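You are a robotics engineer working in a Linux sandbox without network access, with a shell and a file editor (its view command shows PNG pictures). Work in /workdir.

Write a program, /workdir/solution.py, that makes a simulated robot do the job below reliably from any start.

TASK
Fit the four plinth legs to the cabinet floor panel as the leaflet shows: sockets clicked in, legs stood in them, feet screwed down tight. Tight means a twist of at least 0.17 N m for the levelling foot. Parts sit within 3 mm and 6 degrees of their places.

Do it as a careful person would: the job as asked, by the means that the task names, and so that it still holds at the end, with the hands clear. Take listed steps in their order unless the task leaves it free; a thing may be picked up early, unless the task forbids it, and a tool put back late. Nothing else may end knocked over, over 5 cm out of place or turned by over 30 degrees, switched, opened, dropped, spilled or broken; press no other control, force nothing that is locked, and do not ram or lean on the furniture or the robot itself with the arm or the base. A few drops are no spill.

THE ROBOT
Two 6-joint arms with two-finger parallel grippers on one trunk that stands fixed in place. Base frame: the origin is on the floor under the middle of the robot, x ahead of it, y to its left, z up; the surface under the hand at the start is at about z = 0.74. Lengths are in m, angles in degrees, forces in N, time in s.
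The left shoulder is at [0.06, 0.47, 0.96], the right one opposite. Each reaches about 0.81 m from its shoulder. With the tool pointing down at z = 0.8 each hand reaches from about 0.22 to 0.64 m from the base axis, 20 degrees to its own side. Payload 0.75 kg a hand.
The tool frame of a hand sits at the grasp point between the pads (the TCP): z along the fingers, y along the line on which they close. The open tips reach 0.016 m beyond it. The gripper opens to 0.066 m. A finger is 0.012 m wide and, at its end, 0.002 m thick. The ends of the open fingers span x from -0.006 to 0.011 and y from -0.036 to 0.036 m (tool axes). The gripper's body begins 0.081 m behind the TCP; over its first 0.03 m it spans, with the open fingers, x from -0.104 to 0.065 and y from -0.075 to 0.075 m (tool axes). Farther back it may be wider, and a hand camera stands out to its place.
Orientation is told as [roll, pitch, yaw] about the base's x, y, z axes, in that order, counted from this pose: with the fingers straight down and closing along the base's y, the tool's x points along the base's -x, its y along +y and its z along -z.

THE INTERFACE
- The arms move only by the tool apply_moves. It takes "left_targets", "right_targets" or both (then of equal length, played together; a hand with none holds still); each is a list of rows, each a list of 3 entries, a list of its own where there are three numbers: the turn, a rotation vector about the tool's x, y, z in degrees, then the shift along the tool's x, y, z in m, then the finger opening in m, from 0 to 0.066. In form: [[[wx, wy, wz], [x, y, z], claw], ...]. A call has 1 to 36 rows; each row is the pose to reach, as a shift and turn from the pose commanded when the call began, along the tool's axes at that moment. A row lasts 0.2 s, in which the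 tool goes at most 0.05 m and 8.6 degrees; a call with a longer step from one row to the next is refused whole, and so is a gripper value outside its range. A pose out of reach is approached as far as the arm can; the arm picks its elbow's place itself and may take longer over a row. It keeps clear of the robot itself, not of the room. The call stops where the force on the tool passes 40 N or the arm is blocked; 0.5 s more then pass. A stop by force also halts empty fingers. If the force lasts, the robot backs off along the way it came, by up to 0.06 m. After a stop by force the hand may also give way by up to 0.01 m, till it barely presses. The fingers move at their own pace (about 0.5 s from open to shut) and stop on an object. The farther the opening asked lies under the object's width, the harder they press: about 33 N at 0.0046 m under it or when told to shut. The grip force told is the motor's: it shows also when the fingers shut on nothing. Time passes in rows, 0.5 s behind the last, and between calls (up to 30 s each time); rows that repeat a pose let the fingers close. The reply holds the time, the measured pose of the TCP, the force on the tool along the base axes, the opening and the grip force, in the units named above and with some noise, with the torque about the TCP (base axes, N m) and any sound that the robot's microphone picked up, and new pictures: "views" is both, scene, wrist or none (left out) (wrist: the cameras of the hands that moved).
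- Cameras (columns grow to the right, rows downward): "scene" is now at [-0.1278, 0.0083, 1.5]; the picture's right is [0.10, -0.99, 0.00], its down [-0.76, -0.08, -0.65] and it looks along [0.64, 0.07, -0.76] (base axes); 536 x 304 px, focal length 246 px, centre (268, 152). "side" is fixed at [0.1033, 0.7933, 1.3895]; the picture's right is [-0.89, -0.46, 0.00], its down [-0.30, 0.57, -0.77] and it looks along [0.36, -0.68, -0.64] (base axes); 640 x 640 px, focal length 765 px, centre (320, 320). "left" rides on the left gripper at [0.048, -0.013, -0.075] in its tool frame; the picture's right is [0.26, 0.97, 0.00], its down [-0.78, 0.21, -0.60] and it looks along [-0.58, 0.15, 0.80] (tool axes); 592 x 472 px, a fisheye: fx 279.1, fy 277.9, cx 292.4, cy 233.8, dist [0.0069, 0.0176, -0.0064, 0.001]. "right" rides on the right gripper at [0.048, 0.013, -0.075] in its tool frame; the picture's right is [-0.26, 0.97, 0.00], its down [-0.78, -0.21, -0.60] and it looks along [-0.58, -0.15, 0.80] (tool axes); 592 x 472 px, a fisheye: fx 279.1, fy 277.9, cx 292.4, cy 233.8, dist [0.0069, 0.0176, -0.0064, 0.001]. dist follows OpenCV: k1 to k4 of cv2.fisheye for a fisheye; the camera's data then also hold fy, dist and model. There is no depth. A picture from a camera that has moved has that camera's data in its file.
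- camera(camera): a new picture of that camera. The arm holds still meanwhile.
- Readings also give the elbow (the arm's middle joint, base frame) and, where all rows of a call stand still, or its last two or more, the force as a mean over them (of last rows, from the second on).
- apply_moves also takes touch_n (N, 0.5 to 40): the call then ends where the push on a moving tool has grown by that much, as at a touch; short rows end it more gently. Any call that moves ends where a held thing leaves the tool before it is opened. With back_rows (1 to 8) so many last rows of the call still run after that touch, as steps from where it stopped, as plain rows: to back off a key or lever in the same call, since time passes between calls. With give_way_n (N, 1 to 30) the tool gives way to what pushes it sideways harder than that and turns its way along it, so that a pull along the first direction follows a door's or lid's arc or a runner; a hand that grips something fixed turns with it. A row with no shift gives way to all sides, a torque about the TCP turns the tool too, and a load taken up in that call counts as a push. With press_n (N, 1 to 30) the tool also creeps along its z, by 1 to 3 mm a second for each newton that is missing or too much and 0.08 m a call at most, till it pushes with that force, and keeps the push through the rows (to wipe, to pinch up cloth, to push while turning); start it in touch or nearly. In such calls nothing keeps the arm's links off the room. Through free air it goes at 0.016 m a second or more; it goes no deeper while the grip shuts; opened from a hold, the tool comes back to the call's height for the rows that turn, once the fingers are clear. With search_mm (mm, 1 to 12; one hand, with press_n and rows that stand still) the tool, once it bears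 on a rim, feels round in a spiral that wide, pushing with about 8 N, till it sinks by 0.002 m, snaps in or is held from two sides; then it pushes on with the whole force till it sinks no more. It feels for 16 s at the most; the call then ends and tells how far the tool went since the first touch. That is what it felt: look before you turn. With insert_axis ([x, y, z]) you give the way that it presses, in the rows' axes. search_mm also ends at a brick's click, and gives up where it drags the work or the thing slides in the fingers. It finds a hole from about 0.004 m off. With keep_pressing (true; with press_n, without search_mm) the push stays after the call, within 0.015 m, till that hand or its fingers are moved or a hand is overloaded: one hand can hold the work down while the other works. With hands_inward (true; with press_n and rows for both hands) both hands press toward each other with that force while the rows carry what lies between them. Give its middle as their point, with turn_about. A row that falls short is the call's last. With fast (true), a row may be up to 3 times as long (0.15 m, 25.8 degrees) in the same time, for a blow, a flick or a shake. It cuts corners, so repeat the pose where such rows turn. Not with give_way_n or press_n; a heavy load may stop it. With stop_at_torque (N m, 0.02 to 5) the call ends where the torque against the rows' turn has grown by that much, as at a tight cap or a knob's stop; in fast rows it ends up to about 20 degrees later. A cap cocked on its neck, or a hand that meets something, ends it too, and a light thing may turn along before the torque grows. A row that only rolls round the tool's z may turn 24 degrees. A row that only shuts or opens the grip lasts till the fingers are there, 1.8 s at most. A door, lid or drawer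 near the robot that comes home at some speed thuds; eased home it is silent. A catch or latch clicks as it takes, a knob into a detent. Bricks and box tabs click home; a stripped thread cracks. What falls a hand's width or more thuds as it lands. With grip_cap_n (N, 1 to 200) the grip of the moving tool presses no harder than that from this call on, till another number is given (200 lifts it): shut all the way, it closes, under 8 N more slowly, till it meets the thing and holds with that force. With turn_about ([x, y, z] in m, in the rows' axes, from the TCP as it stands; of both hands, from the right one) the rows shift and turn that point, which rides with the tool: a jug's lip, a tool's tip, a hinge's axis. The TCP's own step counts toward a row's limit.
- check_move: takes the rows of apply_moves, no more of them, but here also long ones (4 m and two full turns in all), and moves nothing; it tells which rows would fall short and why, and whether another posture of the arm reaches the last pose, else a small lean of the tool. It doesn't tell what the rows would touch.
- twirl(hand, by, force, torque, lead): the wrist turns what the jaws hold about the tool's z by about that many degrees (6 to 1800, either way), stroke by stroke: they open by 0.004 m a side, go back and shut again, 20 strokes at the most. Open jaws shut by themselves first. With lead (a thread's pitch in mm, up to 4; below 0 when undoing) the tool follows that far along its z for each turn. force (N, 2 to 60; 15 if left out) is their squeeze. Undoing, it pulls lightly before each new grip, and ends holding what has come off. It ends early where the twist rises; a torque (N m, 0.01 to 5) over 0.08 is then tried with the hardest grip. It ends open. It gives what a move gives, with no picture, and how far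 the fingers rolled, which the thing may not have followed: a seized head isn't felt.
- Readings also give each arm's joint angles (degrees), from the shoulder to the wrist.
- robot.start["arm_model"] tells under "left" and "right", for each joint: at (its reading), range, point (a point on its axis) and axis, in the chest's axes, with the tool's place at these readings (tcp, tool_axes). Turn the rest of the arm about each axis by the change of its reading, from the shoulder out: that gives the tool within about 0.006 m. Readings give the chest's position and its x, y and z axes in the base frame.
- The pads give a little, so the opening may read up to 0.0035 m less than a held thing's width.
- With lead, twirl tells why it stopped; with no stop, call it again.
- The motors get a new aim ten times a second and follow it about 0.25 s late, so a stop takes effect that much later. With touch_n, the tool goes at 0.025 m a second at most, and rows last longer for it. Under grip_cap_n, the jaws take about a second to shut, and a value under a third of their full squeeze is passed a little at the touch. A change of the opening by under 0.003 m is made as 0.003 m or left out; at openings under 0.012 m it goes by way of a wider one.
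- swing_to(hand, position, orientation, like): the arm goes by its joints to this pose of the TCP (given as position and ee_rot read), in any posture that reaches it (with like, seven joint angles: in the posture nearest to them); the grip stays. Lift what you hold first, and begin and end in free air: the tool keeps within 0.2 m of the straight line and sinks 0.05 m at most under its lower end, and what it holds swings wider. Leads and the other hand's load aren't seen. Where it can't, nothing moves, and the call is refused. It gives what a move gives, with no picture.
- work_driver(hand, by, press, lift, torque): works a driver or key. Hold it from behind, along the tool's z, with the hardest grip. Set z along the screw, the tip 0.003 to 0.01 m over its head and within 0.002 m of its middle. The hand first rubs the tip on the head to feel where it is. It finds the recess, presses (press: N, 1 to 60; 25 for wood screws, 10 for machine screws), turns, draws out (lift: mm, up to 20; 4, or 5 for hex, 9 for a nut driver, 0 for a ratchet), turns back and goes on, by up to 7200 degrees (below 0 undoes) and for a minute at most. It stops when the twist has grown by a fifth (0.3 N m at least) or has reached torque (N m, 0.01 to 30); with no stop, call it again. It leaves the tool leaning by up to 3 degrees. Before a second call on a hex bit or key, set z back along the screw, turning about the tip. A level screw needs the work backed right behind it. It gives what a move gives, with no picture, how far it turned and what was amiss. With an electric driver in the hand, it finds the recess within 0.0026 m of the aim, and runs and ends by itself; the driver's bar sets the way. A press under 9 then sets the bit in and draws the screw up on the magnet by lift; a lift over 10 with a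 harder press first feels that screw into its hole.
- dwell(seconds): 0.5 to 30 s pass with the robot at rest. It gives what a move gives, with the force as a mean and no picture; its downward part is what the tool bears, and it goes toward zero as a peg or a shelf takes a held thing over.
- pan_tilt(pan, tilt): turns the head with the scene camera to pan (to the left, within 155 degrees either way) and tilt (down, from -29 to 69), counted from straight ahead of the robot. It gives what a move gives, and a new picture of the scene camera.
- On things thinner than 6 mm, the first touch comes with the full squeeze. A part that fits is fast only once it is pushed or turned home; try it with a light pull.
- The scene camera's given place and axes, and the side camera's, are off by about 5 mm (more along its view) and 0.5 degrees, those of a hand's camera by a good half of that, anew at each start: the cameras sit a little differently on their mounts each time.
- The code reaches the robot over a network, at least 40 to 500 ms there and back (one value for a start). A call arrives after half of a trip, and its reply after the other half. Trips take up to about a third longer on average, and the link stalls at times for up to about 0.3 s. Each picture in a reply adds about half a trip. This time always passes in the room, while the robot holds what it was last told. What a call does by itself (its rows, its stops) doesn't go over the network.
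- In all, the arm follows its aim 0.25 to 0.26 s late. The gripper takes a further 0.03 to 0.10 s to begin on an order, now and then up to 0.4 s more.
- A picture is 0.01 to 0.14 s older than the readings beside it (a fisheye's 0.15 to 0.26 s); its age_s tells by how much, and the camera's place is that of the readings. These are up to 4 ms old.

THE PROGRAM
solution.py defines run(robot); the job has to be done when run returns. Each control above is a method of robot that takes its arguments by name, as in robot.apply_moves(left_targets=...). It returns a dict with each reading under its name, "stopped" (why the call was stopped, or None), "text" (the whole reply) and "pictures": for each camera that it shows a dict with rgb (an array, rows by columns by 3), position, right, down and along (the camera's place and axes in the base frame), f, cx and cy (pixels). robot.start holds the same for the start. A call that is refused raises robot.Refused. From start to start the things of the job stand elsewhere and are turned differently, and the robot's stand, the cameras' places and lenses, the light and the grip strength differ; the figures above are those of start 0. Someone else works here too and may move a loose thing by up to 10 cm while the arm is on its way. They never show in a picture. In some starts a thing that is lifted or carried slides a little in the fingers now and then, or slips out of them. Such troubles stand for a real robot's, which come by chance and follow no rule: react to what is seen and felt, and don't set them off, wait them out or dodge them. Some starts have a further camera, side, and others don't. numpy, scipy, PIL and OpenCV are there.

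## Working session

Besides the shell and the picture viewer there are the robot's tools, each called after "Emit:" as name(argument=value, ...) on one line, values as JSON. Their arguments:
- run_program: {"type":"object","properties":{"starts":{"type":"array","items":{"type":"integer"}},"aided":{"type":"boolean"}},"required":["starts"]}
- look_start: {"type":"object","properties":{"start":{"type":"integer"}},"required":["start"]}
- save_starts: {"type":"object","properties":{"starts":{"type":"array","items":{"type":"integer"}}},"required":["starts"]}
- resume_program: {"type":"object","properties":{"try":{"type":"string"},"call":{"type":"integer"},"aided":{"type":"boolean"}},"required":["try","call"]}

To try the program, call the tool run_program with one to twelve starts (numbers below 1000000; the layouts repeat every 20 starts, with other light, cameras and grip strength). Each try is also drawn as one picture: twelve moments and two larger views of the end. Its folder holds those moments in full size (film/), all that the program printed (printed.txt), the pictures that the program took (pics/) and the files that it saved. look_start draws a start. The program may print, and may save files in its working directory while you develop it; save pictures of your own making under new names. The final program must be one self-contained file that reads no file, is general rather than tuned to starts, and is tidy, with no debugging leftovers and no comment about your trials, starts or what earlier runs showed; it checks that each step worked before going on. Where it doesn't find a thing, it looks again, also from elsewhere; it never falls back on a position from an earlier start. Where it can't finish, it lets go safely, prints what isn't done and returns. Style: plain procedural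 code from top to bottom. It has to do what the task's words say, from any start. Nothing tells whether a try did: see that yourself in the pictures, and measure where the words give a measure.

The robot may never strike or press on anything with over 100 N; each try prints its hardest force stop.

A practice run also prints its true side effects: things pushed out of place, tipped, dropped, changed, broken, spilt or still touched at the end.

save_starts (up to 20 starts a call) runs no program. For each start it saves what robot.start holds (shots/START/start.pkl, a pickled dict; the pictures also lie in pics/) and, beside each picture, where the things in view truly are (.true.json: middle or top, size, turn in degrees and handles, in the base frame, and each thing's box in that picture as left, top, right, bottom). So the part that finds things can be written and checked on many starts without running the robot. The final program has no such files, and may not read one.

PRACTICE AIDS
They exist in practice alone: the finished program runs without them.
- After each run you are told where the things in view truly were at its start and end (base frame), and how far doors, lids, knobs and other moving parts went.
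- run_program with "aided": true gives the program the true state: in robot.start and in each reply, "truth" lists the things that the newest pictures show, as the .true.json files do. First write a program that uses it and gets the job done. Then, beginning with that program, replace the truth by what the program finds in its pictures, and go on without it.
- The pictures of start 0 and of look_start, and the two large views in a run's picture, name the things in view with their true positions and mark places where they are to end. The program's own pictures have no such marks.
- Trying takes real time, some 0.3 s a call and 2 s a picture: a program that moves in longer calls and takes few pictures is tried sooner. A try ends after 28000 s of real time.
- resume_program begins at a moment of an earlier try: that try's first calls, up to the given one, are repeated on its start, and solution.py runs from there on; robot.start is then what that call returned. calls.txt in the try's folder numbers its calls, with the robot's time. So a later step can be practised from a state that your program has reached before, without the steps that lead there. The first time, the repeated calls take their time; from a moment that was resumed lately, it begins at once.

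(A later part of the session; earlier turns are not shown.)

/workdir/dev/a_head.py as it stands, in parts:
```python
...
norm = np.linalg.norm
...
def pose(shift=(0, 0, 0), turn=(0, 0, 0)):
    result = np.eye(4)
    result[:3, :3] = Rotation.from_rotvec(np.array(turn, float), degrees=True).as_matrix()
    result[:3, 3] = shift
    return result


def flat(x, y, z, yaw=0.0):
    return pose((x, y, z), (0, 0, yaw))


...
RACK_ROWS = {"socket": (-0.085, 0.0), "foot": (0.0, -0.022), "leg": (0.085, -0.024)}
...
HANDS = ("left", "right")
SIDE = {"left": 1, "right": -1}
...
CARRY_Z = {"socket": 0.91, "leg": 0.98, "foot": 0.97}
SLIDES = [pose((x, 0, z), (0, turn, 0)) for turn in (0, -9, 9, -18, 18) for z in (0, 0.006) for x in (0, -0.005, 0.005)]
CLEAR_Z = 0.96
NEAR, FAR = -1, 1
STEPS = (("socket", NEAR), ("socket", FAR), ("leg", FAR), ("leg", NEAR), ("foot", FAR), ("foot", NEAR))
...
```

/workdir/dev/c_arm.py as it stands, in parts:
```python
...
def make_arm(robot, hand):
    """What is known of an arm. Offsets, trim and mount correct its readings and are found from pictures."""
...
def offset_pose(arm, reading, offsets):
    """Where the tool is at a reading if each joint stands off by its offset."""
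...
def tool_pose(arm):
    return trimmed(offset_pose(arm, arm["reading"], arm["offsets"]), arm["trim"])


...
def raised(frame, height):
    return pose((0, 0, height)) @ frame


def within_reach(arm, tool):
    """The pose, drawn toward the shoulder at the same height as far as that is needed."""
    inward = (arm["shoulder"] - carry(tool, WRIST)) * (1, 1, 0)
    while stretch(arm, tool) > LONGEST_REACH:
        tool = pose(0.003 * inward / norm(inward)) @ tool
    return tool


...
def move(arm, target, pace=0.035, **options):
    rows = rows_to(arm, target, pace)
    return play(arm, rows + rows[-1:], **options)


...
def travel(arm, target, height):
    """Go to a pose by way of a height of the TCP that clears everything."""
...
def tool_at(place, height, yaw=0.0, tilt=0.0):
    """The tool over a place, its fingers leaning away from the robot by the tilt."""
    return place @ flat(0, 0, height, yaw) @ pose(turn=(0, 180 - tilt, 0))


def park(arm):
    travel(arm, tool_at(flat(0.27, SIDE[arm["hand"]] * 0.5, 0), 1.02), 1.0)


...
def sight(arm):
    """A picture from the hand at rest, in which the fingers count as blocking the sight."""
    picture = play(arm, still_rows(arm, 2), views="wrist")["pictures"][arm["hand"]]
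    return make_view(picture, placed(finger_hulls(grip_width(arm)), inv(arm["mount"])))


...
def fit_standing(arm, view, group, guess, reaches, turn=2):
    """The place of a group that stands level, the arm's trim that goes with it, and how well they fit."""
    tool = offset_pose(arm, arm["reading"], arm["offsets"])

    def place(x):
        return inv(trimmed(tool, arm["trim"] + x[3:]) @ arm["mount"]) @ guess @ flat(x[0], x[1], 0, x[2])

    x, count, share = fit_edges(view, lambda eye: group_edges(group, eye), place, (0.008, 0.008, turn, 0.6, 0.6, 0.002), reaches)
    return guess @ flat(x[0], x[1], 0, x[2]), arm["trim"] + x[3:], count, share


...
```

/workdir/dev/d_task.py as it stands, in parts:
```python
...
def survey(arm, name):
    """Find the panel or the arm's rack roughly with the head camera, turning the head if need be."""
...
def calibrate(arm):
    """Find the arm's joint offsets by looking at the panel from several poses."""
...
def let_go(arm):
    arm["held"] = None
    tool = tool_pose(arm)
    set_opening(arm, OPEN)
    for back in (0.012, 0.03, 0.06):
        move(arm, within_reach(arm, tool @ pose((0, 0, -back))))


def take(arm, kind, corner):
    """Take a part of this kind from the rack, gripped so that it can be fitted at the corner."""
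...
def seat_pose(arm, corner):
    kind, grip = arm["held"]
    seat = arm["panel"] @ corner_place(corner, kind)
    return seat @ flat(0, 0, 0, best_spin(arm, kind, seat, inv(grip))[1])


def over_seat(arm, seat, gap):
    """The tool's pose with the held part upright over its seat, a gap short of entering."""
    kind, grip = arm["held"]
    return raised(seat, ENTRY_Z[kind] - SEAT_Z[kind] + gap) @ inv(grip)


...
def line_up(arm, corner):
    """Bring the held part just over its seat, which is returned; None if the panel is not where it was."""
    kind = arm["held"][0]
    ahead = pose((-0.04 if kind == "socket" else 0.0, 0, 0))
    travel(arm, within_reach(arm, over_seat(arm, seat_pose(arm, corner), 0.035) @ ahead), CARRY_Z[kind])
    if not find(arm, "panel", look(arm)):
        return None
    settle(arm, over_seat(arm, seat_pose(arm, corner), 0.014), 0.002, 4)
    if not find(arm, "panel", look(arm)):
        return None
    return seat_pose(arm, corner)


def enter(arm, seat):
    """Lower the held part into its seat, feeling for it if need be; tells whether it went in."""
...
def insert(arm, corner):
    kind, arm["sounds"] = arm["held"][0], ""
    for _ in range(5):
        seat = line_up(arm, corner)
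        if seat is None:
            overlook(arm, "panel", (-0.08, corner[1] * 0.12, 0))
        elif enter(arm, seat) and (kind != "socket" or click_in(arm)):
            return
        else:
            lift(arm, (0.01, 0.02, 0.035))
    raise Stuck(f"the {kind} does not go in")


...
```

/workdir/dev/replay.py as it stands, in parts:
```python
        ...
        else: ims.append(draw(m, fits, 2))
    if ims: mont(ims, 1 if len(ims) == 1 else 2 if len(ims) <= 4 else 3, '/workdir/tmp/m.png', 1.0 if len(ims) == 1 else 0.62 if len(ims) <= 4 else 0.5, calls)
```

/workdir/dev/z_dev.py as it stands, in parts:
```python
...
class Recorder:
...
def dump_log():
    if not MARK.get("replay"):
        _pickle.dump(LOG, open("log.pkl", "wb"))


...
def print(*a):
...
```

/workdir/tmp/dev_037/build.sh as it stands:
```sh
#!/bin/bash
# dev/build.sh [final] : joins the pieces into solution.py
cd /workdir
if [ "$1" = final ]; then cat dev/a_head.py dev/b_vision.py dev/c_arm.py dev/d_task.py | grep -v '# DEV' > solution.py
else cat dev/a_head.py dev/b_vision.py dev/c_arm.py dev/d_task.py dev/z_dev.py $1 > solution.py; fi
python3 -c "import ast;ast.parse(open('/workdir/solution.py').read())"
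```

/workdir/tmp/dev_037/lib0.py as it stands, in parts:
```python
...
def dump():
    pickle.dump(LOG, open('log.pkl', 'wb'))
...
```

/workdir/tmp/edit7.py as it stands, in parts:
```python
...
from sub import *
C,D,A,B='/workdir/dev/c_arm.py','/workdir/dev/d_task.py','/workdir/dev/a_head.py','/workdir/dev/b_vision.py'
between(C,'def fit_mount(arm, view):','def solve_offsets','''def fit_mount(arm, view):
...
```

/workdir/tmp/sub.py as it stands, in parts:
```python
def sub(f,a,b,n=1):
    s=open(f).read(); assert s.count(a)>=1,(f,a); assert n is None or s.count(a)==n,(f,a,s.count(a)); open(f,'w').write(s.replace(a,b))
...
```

```bash
cd /workdir && cat > tmp/edit8.py <<'EOF'
import sys; sys.path.insert(0,'/workdir/tmp')
from sub import *
C,D,A,B='/workdir/dev/c_arm.py','/workdir/dev/d_task.py','/workdir/dev/a_head.py','/workdir/dev/b_vision.py'
sub(C,'''    tool = offset_pose(arm, arm["reading"], arm["offsets"])

    def place(x):''','''    tool, lean = offset_pose(arm, arm["reading"], arm["offsets"]), 0.3 if arm["held"] else 0.6

    def place(x):''')
sub(C,'(0.008, 0.008, turn, 0.6, 0.6, 0.002)','(0.008, 0.008, turn, lean, lean, 0.002)')
sub(D,'''    ahead = pose((-0.04 if kind == "socket" else 0.0, 0, 0))
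''','''    ahead = pose((0.0 if kind == "leg" else -0.04, 0, 0))
''')
sub(D,'''    for _ in range(5):
        seat = line_up(arm, corner)
''','''    for nudge in NUDGES:
        seat = line_up(arm, corner)
''')
sub(D,'elif enter(arm, seat) and','elif enter(arm, pose(nudge) @ seat) and')
sub(A,'''CLEAR_Z = 0.96
''','''NUDGES = ((0, 0, 0), (0, 0, 0), (0.003, 0, 0), (0, 0.003, 0), (-0.003, 0, 0), (0, -0.003, 0), (0, 0, 0))
CLEAR_Z = 0.96
''')
EOF
python3 tmp/edit8.py && dev/build.sh && rm -rf tmp/dev_044 && cp -r dev tmp/dev_044 && cat > dev/x_drop.py <<'EOF'


def run(robot):
    import random
    robot = Recorder(robot)
    random.seed(int(robot.start["left_position"][0] * 1e4))
    arms = [dict(make_arm(robot, hand), fitted=[], stock=[(kind, column) for kind in RACK_ROWS for column in (-1, 1)]) for hand in HANDS]
    data = []
    try:
        for arm in arms:
            park(arm)
        for arm in arms:
            survey(arm, "rack"); calibrate(arm); park(arm)
        print(robot.check_move(left_targets=[[[0, 0, 100], [0, 0, 0], 0.066], [[0, 0, 170], [0, 0, 0], 0.066], [[0, 60, 0], [-0.4, 0, 0.1], 0.066]]))
        for kind in ("socket", "leg", "foot"):
            for arm in arms:
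                before = robot.pan_tilt(pan=0, tilt=50)
                corner = (random.choice((-1, 1)), SIDE[arm["hand"]])
                take(arm, kind, corner)
                tool = tool_pose(arm); u = random.random()
                top = raised(tool, CARRY_Z[kind] - tool[2, 3])
                if u < 0.6:
                    move(arm, within_reach(arm, raised(tool, (CARRY_Z[kind] - tool[2, 3]) * u / 0.6)))
                else:
                    move(arm, within_reach(arm, top))
                    goal = over_seat(arm, seat_pose(arm, corner), 0.035)
                    move(arm, within_reach(arm, pose(np.r_[(goal - top)[:2, 3] * (u - 0.6) / 0.4, 0]) @ top))
                at = tool_pose(arm)
                let_go(arm); park(arm)
                after = robot.pan_tilt(pan=0, tilt=50)
                name = {"socket": "leg socket", "leg": "plinth leg", "foot": "levelling foot"}[kind]
                old = [t["centre"] for t in before["truth"] if t["name"] == name]
                new = [t for t in after["truth"] if t["name"] == name and min(norm(np.array(t["centre"]) - o) for o in old) > 0.012]
                print(kind, arm["hand"][0], "u %.2f" % u, (at[:3, 3] * 1e3).round(), [(t["centre"], t["yaw"], t["tilt"]) for t in new])
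                entry = dict(kind=kind, hand=arm["hand"], before=before["pictures"]["scene"], after=after["pictures"]["scene"], truth=new, views=[], slot=arm["slot"], stock=list(arm["stock"]), rack=arm["rack"], panel=arm["panel"])
                data.append(entry)
                for t in new[:1]:
                    x, y, z = t["centre"]
                    a = arms[0] if y > 0 else arms[1]
                    if z < 0.7 or x > 0.75:
                        continue
                    for dx, h, yaw, tilt in ((-0.01, 0.92, 0, 0), (0, 0.9, 50, 0)):
                        travel(a, within_reach(a, tool_at(flat(x + dx, y, 0), h, yaw * -SIDE[a["hand"]], tilt)), CLEAR_Z)
                        view = sight(a)
                        entry["views"].append(dict(picture=a["reading"]["pictures"][a["hand"]], arm={k: v for k, v in a.items() if k not in ("robot", "reading")}, stock=list(a["stock"]), reading={k: v for k, v in a["reading"].items() if k != "pictures"}))
                    park(a)
    except Stuck as e:
        print("stuck", e)
    finally:
        _pickle.dump(data, open("data.pkl", "wb"))
        dump_log()
EOF
dev/build.sh dev/x_drop.py
```

```text
(no output)
```

Emit:
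run_program(starts=[0,3,5,9,12,14], aided=true)

```text
start 0: the program ran to its end; ended at 330 s after 249 calls; force stops 0; side effects: none; picture: runs/045_start0/film.png
truly, at the start (base frame, m): cabinet floor panel middle [0.529, 0.057, 0.749], turned -81.0 degrees; plinth leg middle [0.558, 0.435, 0.796], turned -107.0 degrees; plinth leg middle [0.542, -0.249, 0.796], turned -77.0 degrees; plinth leg middle [0.534, 0.357, 0.796], turned -107.0 degrees; plinth leg middle [0.56, -0.329, 0.796], turned -77.0 degrees; leg socket middle [0.396, 0.485, 0.776], turned -107.0 degrees; levelling foot middle [0.477, 0.46, 0.764], turned -107.0 degrees; leg socket middle [0.376, -0.287, 0.776], turned -77.0 degrees; levelling foot middle [0.459, -0.268, 0.764], turned -77.0 degrees; leg socket middle [0.371, 0.407, 0.776], turned -107.0 degrees; levelling foot middle [0.452, 0.382, 0.764], turned -107.0 degrees; leg socket middle [0.394, -0.367, 0.776], turned -77.0 degrees; levelling foot middle [0.477, -0.348, 0.764], turned -77.0 degrees; parts rack middle [0.465, 0.421, 0.754], turned -107.0 degrees; parts rack middle [0.468, -0.308, 0.754], turned -77.0 degrees
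truly, at the end (base frame, m): cabinet floor panel middle [0.529, 0.057, 0.749], turned -81.0 degrees; plinth leg middle [0.556, 0.435, 0.796], turned -108.0 degrees; plinth leg middle [0.506, -0.178, 0.792], turned -77.0 degrees; plinth leg middle [0.712, 0.342, 0.757], turned -9.0 degrees; plinth leg middle [0.559, -0.329, 0.796], turned -77.0 degrees; leg socket middle [0.394, 0.486, 0.776], turned -108.0 degrees; levelling foot middle [0.475, 0.46, 0.764], turned -108.0 degrees; leg socket middle [0.631, -0.216, 0.764], turned 60.0 degrees; levelling foot middle [0.546, -0.234, 0.786], turned -46.0 degrees; leg socket middle [0.368, 0.409, 0.776], turned -108.0 degrees; levelling foot middle [0.45, 0.382, 0.764], turned -107.0 degrees; leg socket middle [0.393, -0.368, 0.776], turned -77.0 degrees; levelling foot middle [0.476, -0.348, 0.764], turned -77.0 degrees; parts rack middle [0.462, 0.421, 0.754], turned -108.0 degrees; parts rack middle [0.467, -0.308, 0.754], turned -77.0 degrees
0.529, 0.057, 0.749], 'size': [0.42, 0.265, 0.018], 'yaw': -81.0, 'tilt': 0, 'foot_top_z': [0.74, 0.758]}, {'name': 'plinth leg', 'centre': [0.558, 0.435, 0.796], 'size': [0.034, 0.034, 0.105], 'yaw': -107.0, 'tilt': 0, 'foot_top_z': [0.744, 0.849]}, {'name': 'plinth leg', 'centre': [0.542, -0.249, 0.796], 'size': [0.034, 0.034, 0.105], 'yaw': -77.0, 'tilt': 0, 'foot_top_z': [0.744, 0.849]}, {'name': 'plinth leg', 'centre': [0.534, 0.357, 0.796], 'size': [0.034, 0.034, 0.105], 'yaw': -107.0, 'tilt': 0, 'foot_top_z': [0.744, 0.849]}, {'name': 'plinth leg', 'centre': [0.56, -0.329, 0.796], 'size': [0.034, 0.034, 0.105], 'yaw': -77.0, 'tilt': 0, 'foot_top_z': [0.744, 0.849]}, {'name': 'leg socket', 'centre': [0.396, 0.485, 0.776], 'size': [0.056, 0.056, 0.039], 'yaw': -107.0, 'tilt':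 0, 'foot_top_z': [0.757, 0.796]}, {'name': 'levelling foot', 'centre': [0.477, 0.46, 0.764], 'size': [0.052, 0.052, 0.037], 'yaw': -107.0, 'tilt': 0, 'foot_top_z': [0.746, 0.783]}, {'name': 'leg socket', 'centre': [0.376, -0.287, 0.776], 'size': [0.056, 0.056, 0.039], 'yaw': -77.0, 'tilt': 0, 'foot_top_z': [0.757, 0.796]}, {'name': 'levelling foot', 'centre': [0.459, -0.268, 0.764], 'size': [0.052, 0.052, 0.037], 'yaw': -77.0, 'tilt': 0, 'foot_top_z': [0.746, 0.783]}, {'name': 'leg socket', 'centre': [0.371, 0.407, 0.776], 'size': [0.056, 0.056, 0.039], 'yaw': -107.0, 'tilt': 0, 'foot_top_z': [0.757, 0.796]}, {'name': 'levelling foot', 'centre': [0.452, 0.382, 0.764], 'size': [0.052, 0.052, 0.037], 'yaw': -107.0, 'tilt': 0, 'foot_top_z': [0.746, 0.783]}, {'name': 'leg socket', 'centre': [0.394, -0.367, 0.776], 'size': [0.056, 0.056, 0.039], 'yaw': -77.0, 'tilt': 0, 'foot_top_z': [0.757, 0.796]}, {'name': 'levelling foot', 'centre': [0.477, -0.348, 0.764], 'size': [0.052, 0.052, 0.037], 'yaw': -77.0, 'tilt': 0, 'foot_top_z': [0.746, 0.783]}, {'name': 'parts rack', 'centre': [0.465, 0.421, 0.754], 'size': [0.164, 0.25, 0.028], 'yaw': -107.0, 'tilt': 0, 'foot_top_z': [0.74, 0.768]}, {'name': 'parts rack', 'centre': [0.468, -0.308, 0.754], 'size': [0.164, 0.25, 0.028], 'yaw': -77.0, 'tilt': 0, 'foot_top_z': [0.74, 0.768]}], 'pictures': {}}
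socket l u 0.42 [363. 405. 886.] []
socket r u 0.97 [610. -77. 915.] [([0.631, -0.216, 0.764], 60.0, 111)]
leg l u 0.82 [555. 282. 995.] [([0.712, 0.342, 0.757], -9.0, 90)]
leg r u 0.82 [ 499. -167.  993.] [([0.506, -0.178, 0.792], -77.0, 0)]
foot l u 0.00 [443. 379. 837.] []
foot r u 0.44 [ 447. -259.  927.] [([0.546, -0.234, 0.786], -46.0, 180)]

start 3: the program ran to its end; ended at 323 s after 219 calls; force stops 0; side effects: none; picture: runs/045_start3/film.png
truly, at the start (base frame, m): cabinet floor panel middle [0.463, 0.045, 0.749], turned -94.0 degrees; plinth leg middle [0.553, 0.471, 0.796], turned -78.0 degrees; plinth leg middle [0.59, -0.283, 0.796], turned -83.0 degrees; plinth leg middle [0.569, 0.391, 0.796], turned -78.0 degrees; plinth leg middle [0.6, -0.364, 0.796], turned -83.0 degrees; leg socket middle [0.386, 0.436, 0.776], turned -78.0 degrees; levelling foot middle [0.469, 0.453, 0.764], turned -78.0 degrees; leg socket middle [0.421, -0.303, 0.776], turned -83.0 degrees; levelling foot middle [0.506, -0.293, 0.764], turned -83.0 degrees; leg socket middle [0.403, 0.355, 0.776], turned -78.0 degrees; levelling foot middle [0.486, 0.373, 0.764], turned -78.0 degrees; leg socket middle [0.431, -0.384, 0.776], turned -83.0 degrees; levelling foot middle [0.515, -0.374, 0.764], turned -83.0 degrees; parts rack middle [0.478, 0.413, 0.754], turned -78.0 degrees; parts rack middle [0.51, -0.333, 0.754], turned -83.0 degrees
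truly, at the end (base frame, m): cabinet floor panel middle [0.463, 0.045, 0.749], turned -94.0 degrees; plinth leg middle [0.552, 0.472, 0.796], turned -79.0 degrees; plinth leg middle [0.84, -0.238, 0.757], turned -21.0 degrees; plinth leg middle [0.54, 0.267, 0.757], turned 87.0 degrees; plinth leg middle [0.597, -0.364, 0.796], turned -83.0 degrees; leg socket middle [0.385, 0.438, 0.776], turned -79.0 degrees; levelling foot middle [0.469, 0.455, 0.764], turned -79.0 degrees; leg socket middle [0.418, -0.305, 0.776], turned -83.0 degrees; levelling foot middle [0.504, -0.294, 0.764], turned -84.0 degrees; leg socket middle [0.403, 0.355, 0.782], turned -73.0 degrees; levelling foot middle [0.501, 0.309, 0.759], turned 93.0 degrees; leg socket middle [0.428, -0.385, 0.776], turned -83.0 degrees; levelling foot middle [0.513, -0.375, 0.764], turned -83.0 degrees; parts rack middle [0.477, 0.415, 0.754], turned -79.0 degrees; parts rack middle [0.507, -0.334, 0.754], turned -83.0 degrees
{'name': 'cabinet floor panel', 'centre': [0.463, 0.045, 0.749], 'size': [0.42, 0.265, 0.018], 'yaw': -94.0, 'tilt': 0, 'foot_top_z': [0.74, 0.758]}, {'name': 'plinth leg', 'centre': [0.553, 0.471, 0.796], 'size': [0.034, 0.034, 0.105], 'yaw': -78.0, 'tilt': 0, 'foot_top_z': [0.744, 0.849]}, {'name': 'plinth leg', 'centre': [0.59, -0.283, 0.796], 'size': [0.034, 0.034, 0.105], 'yaw': -83.0, 'tilt': 0, 'foot_top_z': [0.744, 0.849]}, {'name': 'plinth leg', 'centre': [0.569, 0.391, 0.796], 'size': [0.034, 0.034, 0.105], 'yaw': -78.0, 'tilt': 0, 'foot_top_z': [0.744, 0.849]}, {'name': 'plinth leg', 'centre': [0.6, -0.364, 0.796], 'size': [0.034, 0.034, 0.105], 'yaw': -83.0, 'tilt': 0, 'foot_top_z': [0.744, 0.849]}, {'name': 'leg socket', 'centre': [0.386, 0.436, 0.776], 'size': [0.056, 0.056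, 0.039], 'yaw': -78.0, 'tilt': 0, 'foot_top_z': [0.757, 0.796]}, {'name': 'levelling foot', 'centre': [0.469, 0.453, 0.764], 'size': [0.052, 0.052, 0.037], 'yaw': -78.0, 'tilt': 0, 'foot_top_z': [0.746, 0.783]}, {'name': 'leg socket', 'centre': [0.421, -0.303, 0.776], 'size': [0.056, 0.056, 0.039], 'yaw': -83.0, 'tilt': 0, 'foot_top_z': [0.757, 0.796]}, {'name': 'levelling foot', 'centre': [0.506, -0.293, 0.764], 'size': [0.052, 0.052, 0.037], 'yaw': -83.0, 'tilt': 0, 'foot_top_z': [0.746, 0.783]}, {'name': 'leg socket', 'centre': [0.403, 0.355, 0.776], 'size': [0.056, 0.056, 0.039], 'yaw': -78.0, 'tilt': 0, 'foot_top_z': [0.757, 0.796]}, {'name': 'levelling foot', 'centre': [0.486, 0.373, 0.764], 'size': [0.052, 0.052, 0.037], 'yaw': -78.0, 'tilt': 0, 'foot_top_z': [0.746, 0.783]}, {'name': 'leg socket', 'centre': [0.431, -0.384, 0.776], 'size': [0.056, 0.056, 0.039], 'yaw': -83.0, 'tilt': 0, 'foot_top_z': [0.757, 0.796]}, {'name': 'levelling foot', 'centre': [0.515, -0.374, 0.764], 'size': [0.052, 0.052, 0.037], 'yaw': -83.0, 'tilt': 0, 'foot_top_z': [0.746, 0.783]}, {'name': 'parts rack', 'centre': [0.478, 0.413, 0.754], 'size': [0.164, 0.25, 0.028], 'yaw': -78.0, 'tilt': 0, 'foot_top_z': [0.74, 0.768]}, {'name': 'parts rack', 'centre': [0.51, -0.333, 0.754], 'size': [0.164, 0.25, 0.028], 'yaw': -83.0, 'tilt': 0, 'foot_top_z': [0.74, 0.768]}], 'pictures': {}}
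socket l u 0.48 [413. 374. 894.] []
socket r u 0.32 [ 430. -310.  877.] []
leg l u 0.88 [463. 267. 987.] [([0.537, 0.267, 0.757], 86.0, 90)]
leg r u 0.72 [ 579. -240.  987.] [([0.84, -0.238, 0.757], -21.0, 90)]
foot l u 0.53 [492. 397. 953.] [([0.501, 0.309, 0.759], 93.0, 180)]
foot r u 0.57 [ 511. -302.  963.] []

start 5: the program ran to its end; ended at 315 s after 234 calls; force stops 0; side effects: cl socket1 on the floor; picture: runs/045_start5/film.png
truly, at the start (base frame, m): cabinet floor panel middle [0.5, 0.036, 0.749], turned -96.0 degrees; plinth leg middle [0.538, 0.437, 0.796], turned -113.0 degrees; plinth leg middle [0.519, -0.289, 0.796], turned -94.0 degrees; plinth leg middle [0.506, 0.362, 0.796], turned -113.0 degrees; plinth leg middle [0.513, -0.371, 0.796], turned -94.0 degrees; leg socket middle [0.381, 0.504, 0.776], turned -113.0 degrees; levelling foot middle [0.46, 0.471, 0.764], turned -113.0 degrees; leg socket middle [0.349, -0.278, 0.776], turned -94.0 degrees; levelling foot middle [0.434, -0.283, 0.764], turned -94.0 degrees; leg socket middle [0.349, 0.429, 0.776], turned -113.0 degrees; levelling foot middle [0.428, 0.395, 0.764], turned -113.0 degrees; leg socket middle [0.344, -0.359, 0.776], turned -94.0 degrees; levelling foot middle [0.428, -0.365, 0.764], turned -94.0 degrees; parts rack middle [0.444, 0.433, 0.754], turned -113.0 degrees; parts rack middle [0.431, -0.324, 0.754], turned -94.0 degrees
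truly, at the end (base frame, m): cabinet floor panel middle [0.5, 0.036, 0.749], turned -96.0 degrees; plinth leg middle [0.537, 0.438, 0.796], turned -113.0 degrees; plinth leg middle [0.47, -0.14, 0.775], turned 14.0 degrees; plinth leg middle [0.504, 0.362, 0.796], turned -113.0 degrees; plinth leg middle [0.511, -0.371, 0.796], turned -93.0 degrees; leg socket middle [0.381, 0.505, 0.776], turned -113.0 degrees; levelling foot middle [0.459, 0.471, 0.764], turned -113.0 degrees; leg socket middle [-0.297, -0.647, 0.024], turned 135.0 degrees; levelling foot middle [0.429, -0.283, 0.764], turned -110.0 degrees; leg socket middle [0.479, 0.304, 0.762], turned -5.0 degrees; levelling foot middle [0.595, 0.379, 0.759], turned -133.0 degrees; leg socket middle [0.342, -0.362, 0.776], turned -93.0 degrees; levelling foot middle [0.426, -0.367, 0.764], turned -93.0 degrees; parts rack middle [0.442, 0.434, 0.754], turned -113.0 degrees; parts rack middle [0.428, -0.326, 0.754], turned -93.0 degrees
0.5, 0.036, 0.749], 'size': [0.42, 0.265, 0.018], 'yaw': -96.0, 'tilt': 0, 'foot_top_z': [0.74, 0.758]}, {'name': 'plinth leg', 'centre': [0.538, 0.437, 0.796], 'size': [0.034, 0.034, 0.105], 'yaw': -113.0, 'tilt': 0, 'foot_top_z': [0.744, 0.849]}, {'name': 'plinth leg', 'centre': [0.519, -0.289, 0.796], 'size': [0.034, 0.034, 0.105], 'yaw': -94.0, 'tilt': 0, 'foot_top_z': [0.744, 0.849]}, {'name': 'plinth leg', 'centre': [0.506, 0.362, 0.796], 'size': [0.034, 0.034, 0.105], 'yaw': -113.0, 'tilt': 0, 'foot_top_z': [0.744, 0.849]}, {'name': 'plinth leg', 'centre': [0.513, -0.371, 0.796], 'size': [0.034, 0.034, 0.105], 'yaw': -94.0, 'tilt': 0, 'foot_top_z': [0.744, 0.849]}, {'name': 'leg socket', 'centre': [0.381, 0.504, 0.776], 'size': [0.056, 0.056, 0.039], 'yaw': -113.0, 'tilt':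 0, 'foot_top_z': [0.757, 0.796]}, {'name': 'levelling foot', 'centre': [0.46, 0.471, 0.764], 'size': [0.052, 0.052, 0.037], 'yaw': -113.0, 'tilt': 0, 'foot_top_z': [0.746, 0.783]}, {'name': 'leg socket', 'centre': [0.349, -0.278, 0.776], 'size': [0.056, 0.056, 0.039], 'yaw': -94.0, 'tilt': 0, 'foot_top_z': [0.757, 0.796]}, {'name': 'levelling foot', 'centre': [0.434, -0.283, 0.764], 'size': [0.052, 0.052, 0.037], 'yaw': -94.0, 'tilt': 0, 'foot_top_z': [0.746, 0.783]}, {'name': 'leg socket', 'centre': [0.349, 0.429, 0.776], 'size': [0.056, 0.056, 0.039], 'yaw': -113.0, 'tilt': 0, 'foot_top_z': [0.757, 0.796]}, {'name': 'levelling foot', 'centre': [0.428, 0.395, 0.764], 'size': [0.052, 0.052, 0.037], 'yaw': -113.0, 'tilt': 0, 'foot_top_z': [0.746, 0.783]}, {'name': 'leg socket', 'centre': [0.344, -0.359, 0.776], 'size': [0.056, 0.056, 0.039], 'yaw': -94.0, 'tilt': 0, 'foot_top_z': [0.757, 0.796]}, {'name': 'levelling foot', 'centre': [0.428, -0.365, 0.764], 'size': [0.052, 0.052, 0.037], 'yaw': -94.0, 'tilt': 0, 'foot_top_z': [0.746, 0.783]}, {'name': 'parts rack', 'centre': [0.444, 0.433, 0.754], 'size': [0.164, 0.25, 0.028], 'yaw': -113.0, 'tilt': 0, 'foot_top_z': [0.74, 0.768]}, {'name': 'parts rack', 'centre': [0.431, -0.324, 0.754], 'size': [0.164, 0.25, 0.028], 'yaw': -94.0, 'tilt': 0, 'foot_top_z': [0.74, 0.768]}], 'pictures': {}}
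socket l u 0.97 [430. 218. 916.] [([0.48, 0.303, 0.762], -7.0, 173)]
socket r u 0.69 [ 365. -241.  917.] [([-0.297, -0.647, 0.024], 135.0, 111)]
leg l u 0.03 [506. 362. 887.] []
leg r u 0.70 [ 493. -242.  986.] [([0.47, -0.14, 0.775], 14.0, 90)]
foot l u 0.87 [544. 248. 982.] [([0.595, 0.379, 0.759], -133.0, 0)]
foot r u 0.23 [ 429. -281.  889.] []

start 9: the program ran to its end; ended at 370 s after 229 calls; force stops 0; side effects: none; picture: runs/045_start9/film.png
truly, at the start (base frame, m): cabinet floor panel middle [0.472, 0.041, 0.749], turned -89.0 degrees; plinth leg middle [0.609, 0.445, 0.796], turned -85.0 degrees; plinth leg middle [0.5, -0.29, 0.796], turned -94.0 degrees; plinth leg middle [0.617, 0.363, 0.796], turned -85.0 degrees; plinth leg middle [0.494, -0.372, 0.796], turned -94.0 degrees; leg socket middle [0.44, 0.43, 0.776], turned -85.0 degrees; levelling foot middle [0.525, 0.437, 0.764], turned -85.0 degrees; leg socket middle [0.33, -0.278, 0.776], turned -94.0 degrees; levelling foot middle [0.415, -0.284, 0.764], turned -94.0 degrees; leg socket middle [0.447, 0.348, 0.776], turned -85.0 degrees; levelling foot middle [0.532, 0.356, 0.764], turned -85.0 degrees; leg socket middle [0.325, -0.36, 0.776], turned -94.0 degrees; levelling foot middle [0.409, -0.366, 0.764], turned -94.0 degrees; parts rack middle [0.528, 0.397, 0.754], turned -85.0 degrees; parts rack middle [0.412, -0.325, 0.754], turned -94.0 degrees
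truly, at the end (base frame, m): cabinet floor panel middle [0.472, 0.041, 0.749], turned -89.0 degrees; plinth leg middle [0.605, 0.445, 0.796], turned -86.0 degrees; plinth leg middle [0.53, -0.186, 0.757], turned -88.0 degrees; plinth leg middle [0.581, 0.386, 0.785], turned -131.0 degrees; plinth leg middle [0.494, -0.372, 0.796], turned -93.0 degrees; leg socket middle [0.436, 0.432, 0.776], turned -86.0 degrees; levelling foot middle [0.52, 0.441, 0.764], turned -84.0 degrees; leg socket middle [0.33, -0.279, 0.776], turned -94.0 degrees; levelling foot middle [0.413, -0.285, 0.764], turned -94.0 degrees; leg socket middle [0.44, 0.352, 0.776], turned -85.0 degrees; levelling foot middle [0.463, 0.281, 0.759], turned 49.0 degrees; leg socket middle [0.324, -0.362, 0.776], turned -93.0 degrees; levelling foot middle [0.409, -0.367, 0.764], turned -93.0 degrees; parts rack middle [0.412, -0.326, 0.754], turned -93.0 degrees; parts rack middle [0.524, 0.398, 0.754], turned -86.0 degrees
 [{'name': 'cabinet floor panel', 'centre': [0.472, 0.041, 0.749], 'size': [0.42, 0.265, 0.018], 'yaw': -89.0, 'tilt': 0, 'foot_top_z': [0.74, 0.758]}, {'name': 'plinth leg', 'centre': [0.609, 0.445, 0.796], 'size': [0.034, 0.034, 0.105], 'yaw': -85.0, 'tilt': 0, 'foot_top_z': [0.744, 0.849]}, {'name': 'plinth leg', 'centre': [0.5, -0.29, 0.796], 'size': [0.034, 0.034, 0.105], 'yaw': -94.0, 'tilt': 0, 'foot_top_z': [0.744, 0.849]}, {'name': 'plinth leg', 'centre': [0.617, 0.363, 0.796], 'size': [0.034, 0.034, 0.105], 'yaw': -85.0, 'tilt': 0, 'foot_top_z': [0.744, 0.849]}, {'name': 'plinth leg', 'centre': [0.494, -0.372, 0.796], 'size': [0.034, 0.034, 0.105], 'yaw': -94.0, 'tilt': 0, 'foot_top_z': [0.744, 0.849]}, {'name': 'leg socket', 'centre': [0.44, 0.43, 0.776], 'size': [0.056, 0.056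, 0.039], 'yaw': -85.0, 'tilt': 0, 'foot_top_z': [0.757, 0.796]}, {'name': 'levelling foot', 'centre': [0.525, 0.437, 0.764], 'size': [0.052, 0.052, 0.037], 'yaw': -85.0, 'tilt': 0, 'foot_top_z': [0.746, 0.783]}, {'name': 'leg socket', 'centre': [0.33, -0.278, 0.776], 'size': [0.056, 0.056, 0.039], 'yaw': -94.0, 'tilt': 0, 'foot_top_z': [0.757, 0.796]}, {'name': 'levelling foot', 'centre': [0.415, -0.284, 0.764], 'size': [0.052, 0.052, 0.037], 'yaw': -94.0, 'tilt': 0, 'foot_top_z': [0.746, 0.783]}, {'name': 'leg socket', 'centre': [0.447, 0.348, 0.776], 'size': [0.056, 0.056, 0.039], 'yaw': -85.0, 'tilt': 0, 'foot_top_z': [0.757, 0.796]}, {'name': 'levelling foot', 'centre': [0.532, 0.356, 0.764], 'size': [0.052, 0.052, 0.037], 'yaw': -85.0, 'tilt': 0, 'foot_top_z': [0.746, 0.783]}, {'name': 'leg socket', 'centre': [0.325, -0.36, 0.776], 'size': [0.056, 0.056, 0.039], 'yaw': -94.0, 'tilt': 0, 'foot_top_z': [0.757, 0.796]}, {'name': 'levelling foot', 'centre': [0.409, -0.366, 0.764], 'size': [0.052, 0.052, 0.037], 'yaw': -94.0, 'tilt': 0, 'foot_top_z': [0.746, 0.783]}, {'name': 'parts rack', 'centre': [0.412, -0.325, 0.754], 'size': [0.164, 0.25, 0.028], 'yaw': -94.0, 'tilt': 0, 'foot_top_z': [0.74, 0.768]}, {'name': 'parts rack', 'centre': [0.528, 0.397, 0.754], 'size': [0.164, 0.25, 0.028], 'yaw': -85.0, 'tilt': 0, 'foot_top_z': [0.74, 0.768]}], 'pictures': {}}
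socket l u 0.33 [444. 352. 877.] []
socket r u 0.41 [ 325. -279.  889.] []
leg l u 0.28 [615. 372. 926.] [([0.58, 0.385, 0.785], -108.0, 90)]
leg r u 0.51 [ 493. -291.  964.] [([0.53, -0.186, 0.757], -88.0, 90)]
foot l u 0.84 [449. 262. 974.] [([0.463, 0.281, 0.759], 49.0, 180)]
foot r u 0.00 [ 406. -288.  836.] []

start 12: the program ran to its end; ended at 337 s after 250 calls; force stops 0; side effects: none; picture: runs/045_start12/film.png
truly, at the start (base frame, m): cabinet floor panel middle [0.471, 0.016, 0.749], turned -85.0 degrees; plinth leg middle [0.577, 0.413, 0.796], turned -80.0 degrees; plinth leg middle [0.551, -0.274, 0.796], turned -65.0 degrees; plinth leg middle [0.591, 0.333, 0.796], turned -80.0 degrees; plinth leg middle [0.586, -0.348, 0.796], turned -65.0 degrees; leg socket middle [0.409, 0.383, 0.776], turned -80.0 degrees; levelling foot middle [0.493, 0.398, 0.764], turned -80.0 degrees; leg socket middle [0.397, -0.345, 0.776], turned -65.0 degrees; levelling foot middle [0.474, -0.309, 0.764], turned -65.0 degrees; leg socket middle [0.424, 0.302, 0.776], turned -80.0 degrees; levelling foot middle [0.508, 0.318, 0.764], turned -80.0 degrees; leg socket middle [0.431, -0.419, 0.776], turned -65.0 degrees; levelling foot middle [0.508, -0.384, 0.764], turned -65.0 degrees; parts rack middle [0.5, 0.358, 0.754], turned -80.0 degrees; parts rack middle [0.491, -0.346, 0.754], turned -65.0 degrees
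truly, at the end (base frame, m): cabinet floor panel middle [0.471, 0.016, 0.749], turned -85.0 degrees; plinth leg middle [0.574, 0.414, 0.796], turned -81.0 degrees; plinth leg middle [0.532, -0.306, 0.785], turned -41.0 degrees; plinth leg middle [0.619, 0.248, 0.757], turned 51.0 degrees; plinth leg middle [0.584, -0.348, 0.796], turned -65.0 degrees; leg socket middle [0.407, 0.387, 0.776], turned -81.0 degrees; levelling foot middle [0.491, 0.401, 0.764], turned -81.0 degrees; leg socket middle [0.328, -0.202, 0.764], turned 30.0 degrees; levelling foot middle [0.559, -0.15, 0.777], turned -64.0 degrees; leg socket middle [0.419, 0.305, 0.776], turned -81.0 degrees; levelling foot middle [0.696, 0.146, 0.758], turned -64.0 degrees; leg socket middle [0.43, -0.42, 0.776], turned -65.0 degrees; levelling foot middle [0.507, -0.385, 0.764], turned -65.0 degrees; parts rack middle [0.497, 0.36, 0.754], turned -81.0 degrees; parts rack middle [0.49, -0.347, 0.754], turned -65.0 degrees
: [0.42, 0.265, 0.018], 'yaw': -85.0, 'tilt': 0, 'foot_top_z': [0.74, 0.758]}, {'name': 'plinth leg', 'centre': [0.577, 0.413, 0.796], 'size': [0.034, 0.034, 0.105], 'yaw': -80.0, 'tilt': 0, 'foot_top_z': [0.744, 0.849]}, {'name': 'plinth leg', 'centre': [0.551, -0.274, 0.796], 'size': [0.034, 0.034, 0.105], 'yaw': -65.0, 'tilt': 0, 'foot_top_z': [0.744, 0.849]}, {'name': 'plinth leg', 'centre': [0.591, 0.333, 0.796], 'size': [0.034, 0.034, 0.105], 'yaw': -80.0, 'tilt': 0, 'foot_top_z': [0.744, 0.849]}, {'name': 'plinth leg', 'centre': [0.586, -0.348, 0.796], 'size': [0.034, 0.034, 0.105], 'yaw': -65.0, 'tilt': 0, 'foot_top_z': [0.744, 0.849]}, {'name': 'leg socket', 'centre': [0.409, 0.383, 0.776], 'size': [0.056, 0.056, 0.039], 'yaw': -80.0, 'tilt': 0, 'foot_top_z': [0.757, 0.796]}, {'name':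 'levelling foot', 'centre': [0.493, 0.398, 0.764], 'size': [0.052, 0.052, 0.037], 'yaw': -80.0, 'tilt': 0, 'foot_top_z': [0.746, 0.783]}, {'name': 'leg socket', 'centre': [0.397, -0.345, 0.776], 'size': [0.056, 0.056, 0.039], 'yaw': -65.0, 'tilt': 0, 'foot_top_z': [0.757, 0.796]}, {'name': 'levelling foot', 'centre': [0.474, -0.309, 0.764], 'size': [0.052, 0.052, 0.037], 'yaw': -65.0, 'tilt': 0, 'foot_top_z': [0.746, 0.783]}, {'name': 'leg socket', 'centre': [0.424, 0.302, 0.776], 'size': [0.056, 0.056, 0.039], 'yaw': -80.0, 'tilt': 0, 'foot_top_z': [0.757, 0.796]}, {'name': 'levelling foot', 'centre': [0.508, 0.318, 0.764], 'size': [0.052, 0.052, 0.037], 'yaw': -80.0, 'tilt': 0, 'foot_top_z': [0.746, 0.783]}, {'name': 'leg socket', 'centre': [0.431, -0.419, 0.776], 'size': [0.056, 0.056, 0.039], 'yaw': -65.0, 'tilt': 0, 'foot_top_z': [0.757, 0.796]}, {'name': 'levelling foot', 'centre': [0.508, -0.384, 0.764], 'size': [0.052, 0.052, 0.037], 'yaw': -65.0, 'tilt': 0, 'foot_top_z': [0.746, 0.783]}, {'name': 'parts rack', 'centre': [0.5, 0.358, 0.754], 'size': [0.164, 0.25, 0.028], 'yaw': -80.0, 'tilt': 0, 'foot_top_z': [0.74, 0.768]}, {'name': 'parts rack', 'centre': [0.491, -0.346, 0.754], 'size': [0.164, 0.25, 0.028], 'yaw': -65.0, 'tilt': 0, 'foot_top_z': [0.74, 0.768]}], 'pictures': {}}
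socket l u 0.51 [420. 297. 899.] []
socket r u 0.73 [ 402. -280.  917.] [([0.328, -0.202, 0.764], 30.0, 111)]
leg l u 0.47 [588. 324. 959.] [([0.607, 0.237, 0.757], 41.0, 90)]
leg r u 0.24 [ 555. -270.  921.] [([0.529, -0.308, 0.785], -41.0, 90)]
foot l u 0.91 [527. 204. 982.] [([0.696, 0.146, 0.758], -64.0, 55)]
foot r u 0.96 [ 560. -144.  981.] [([0.559, -0.15, 0.777], -64.0, 0)]

start 14: the program ran to its end; ended at 365 s after 252 calls; force stops 0; side effects: none; picture: runs/045_start14/film.png
truly, at the start (base frame, m): cabinet floor panel middle [0.507, 0.057, 0.749], turned -82.0 degrees; plinth leg middle [0.556, 0.46, 0.796], turned -91.0 degrees; plinth leg middle [0.563, -0.256, 0.796], turned -95.0 degrees; plinth leg middle [0.555, 0.378, 0.796], turned -91.0 degrees; plinth leg middle [0.555, -0.337, 0.796], turned -95.0 degrees; leg socket middle [0.386, 0.462, 0.776], turned -91.0 degrees; levelling foot middle [0.471, 0.461, 0.764], turned -91.0 degrees; leg socket middle [0.394, -0.24, 0.776], turned -95.0 degrees; levelling foot middle [0.479, -0.248, 0.764], turned -95.0 degrees; leg socket middle [0.385, 0.38, 0.776], turned -91.0 degrees; levelling foot middle [0.47, 0.379, 0.764], turned -91.0 degrees; leg socket middle [0.386, -0.321, 0.776], turned -95.0 degrees; levelling foot middle [0.471, -0.329, 0.764], turned -95.0 degrees; parts rack middle [0.471, 0.42, 0.754], turned -91.0 degrees; parts rack middle [0.475, -0.289, 0.754], turned -95.0 degrees
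truly, at the end (base frame, m): cabinet floor panel middle [0.507, 0.057, 0.749], turned -82.0 degrees; plinth leg middle [0.554, 0.46, 0.796], turned -91.0 degrees; plinth leg middle [0.563, -0.256, 0.796], turned -66.0 degrees; plinth leg middle [0.552, 0.377, 0.796], turned -55.0 degrees; plinth leg middle [0.555, -0.338, 0.796], turned -95.0 degrees; leg socket middle [0.384, 0.463, 0.776], turned -91.0 degrees; levelling foot middle [0.469, 0.461, 0.764], turned -91.0 degrees; leg socket middle [0.499, -0.178, 0.759], turned 87.0 degrees; levelling foot middle [0.625, -0.125, 0.777], turned -29.0 degrees; leg socket middle [0.459, 0.296, 0.759], turned -80.0 degrees; levelling foot middle [0.378, 0.383, 0.786], turned -92.0 degrees; leg socket middle [0.386, -0.322, 0.776], turned -95.0 degrees; levelling foot middle [0.471, -0.33, 0.764], turned -95.0 degrees; parts rack middle [0.468, 0.421, 0.754], turned -91.0 degrees; parts rack middle [0.474, -0.289, 0.754], turned -95.0 degrees
e': [0.507, 0.057, 0.749], 'size': [0.42, 0.265, 0.018], 'yaw': -82.0, 'tilt': 0, 'foot_top_z': [0.74, 0.758]}, {'name': 'plinth leg', 'centre': [0.556, 0.46, 0.796], 'size': [0.034, 0.034, 0.105], 'yaw': -91.0, 'tilt': 0, 'foot_top_z': [0.744, 0.849]}, {'name': 'plinth leg', 'centre': [0.563, -0.256, 0.796], 'size': [0.034, 0.034, 0.105], 'yaw': -95.0, 'tilt': 0, 'foot_top_z': [0.744, 0.849]}, {'name': 'plinth leg', 'centre': [0.555, 0.378, 0.796], 'size': [0.034, 0.034, 0.105], 'yaw': -91.0, 'tilt': 0, 'foot_top_z': [0.744, 0.849]}, {'name': 'plinth leg', 'centre': [0.555, -0.337, 0.796], 'size': [0.034, 0.034, 0.105], 'yaw': -95.0, 'tilt': 0, 'foot_top_z': [0.744, 0.849]}, {'name': 'leg socket', 'centre': [0.386, 0.462, 0.776], 'size': [0.056, 0.056, 0.039], 'yaw': -91.0, 'tilt':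 0, 'foot_top_z': [0.757, 0.796]}, {'name': 'levelling foot', 'centre': [0.471, 0.461, 0.764], 'size': [0.052, 0.052, 0.037], 'yaw': -91.0, 'tilt': 0, 'foot_top_z': [0.746, 0.783]}, {'name': 'leg socket', 'centre': [0.394, -0.24, 0.776], 'size': [0.056, 0.056, 0.039], 'yaw': -95.0, 'tilt': 0, 'foot_top_z': [0.757, 0.796]}, {'name': 'levelling foot', 'centre': [0.479, -0.248, 0.764], 'size': [0.052, 0.052, 0.037], 'yaw': -95.0, 'tilt': 0, 'foot_top_z': [0.746, 0.783]}, {'name': 'leg socket', 'centre': [0.385, 0.38, 0.776], 'size': [0.056, 0.056, 0.039], 'yaw': -91.0, 'tilt': 0, 'foot_top_z': [0.757, 0.796]}, {'name': 'levelling foot', 'centre': [0.47, 0.379, 0.764], 'size': [0.052, 0.052, 0.037], 'yaw': -91.0, 'tilt': 0, 'foot_top_z': [0.746, 0.783]}, {'name': 'leg socket', 'centre': [0.386, -0.321, 0.776], 'size': [0.056, 0.056, 0.039], 'yaw': -95.0, 'tilt': 0, 'foot_top_z': [0.757, 0.796]}, {'name': 'levelling foot', 'centre': [0.471, -0.329, 0.764], 'size': [0.052, 0.052, 0.037], 'yaw': -95.0, 'tilt': 0, 'foot_top_z': [0.746, 0.783]}, {'name': 'parts rack', 'centre': [0.471, 0.42, 0.754], 'size': [0.164, 0.25, 0.028], 'yaw': -91.0, 'tilt': 0, 'foot_top_z': [0.74, 0.768]}, {'name': 'parts rack', 'centre': [0.475, -0.289, 0.754], 'size': [0.164, 0.25, 0.028], 'yaw': -95.0, 'tilt': 0, 'foot_top_z': [0.74, 0.768]}], 'pictures': {}}
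socket l u 0.80 [478. 297. 918.] [([0.459, 0.296, 0.759], -80.0, 24)]
socket r u 0.79 [ 504. -175.  919.] [([0.499, -0.178, 0.759], 87.0, 180)]
leg l u 0.03 [554. 373. 884.] []
leg r u 0.60 [ 568. -273.  980.] []
foot l u 0.37 [469. 373. 917.] [([0.378, 0.383, 0.786], -92.0, 180)]
foot r u 0.81 [ 558. -176.  982.] [([0.625, -0.125, 0.777], -29.0, 180)]
```

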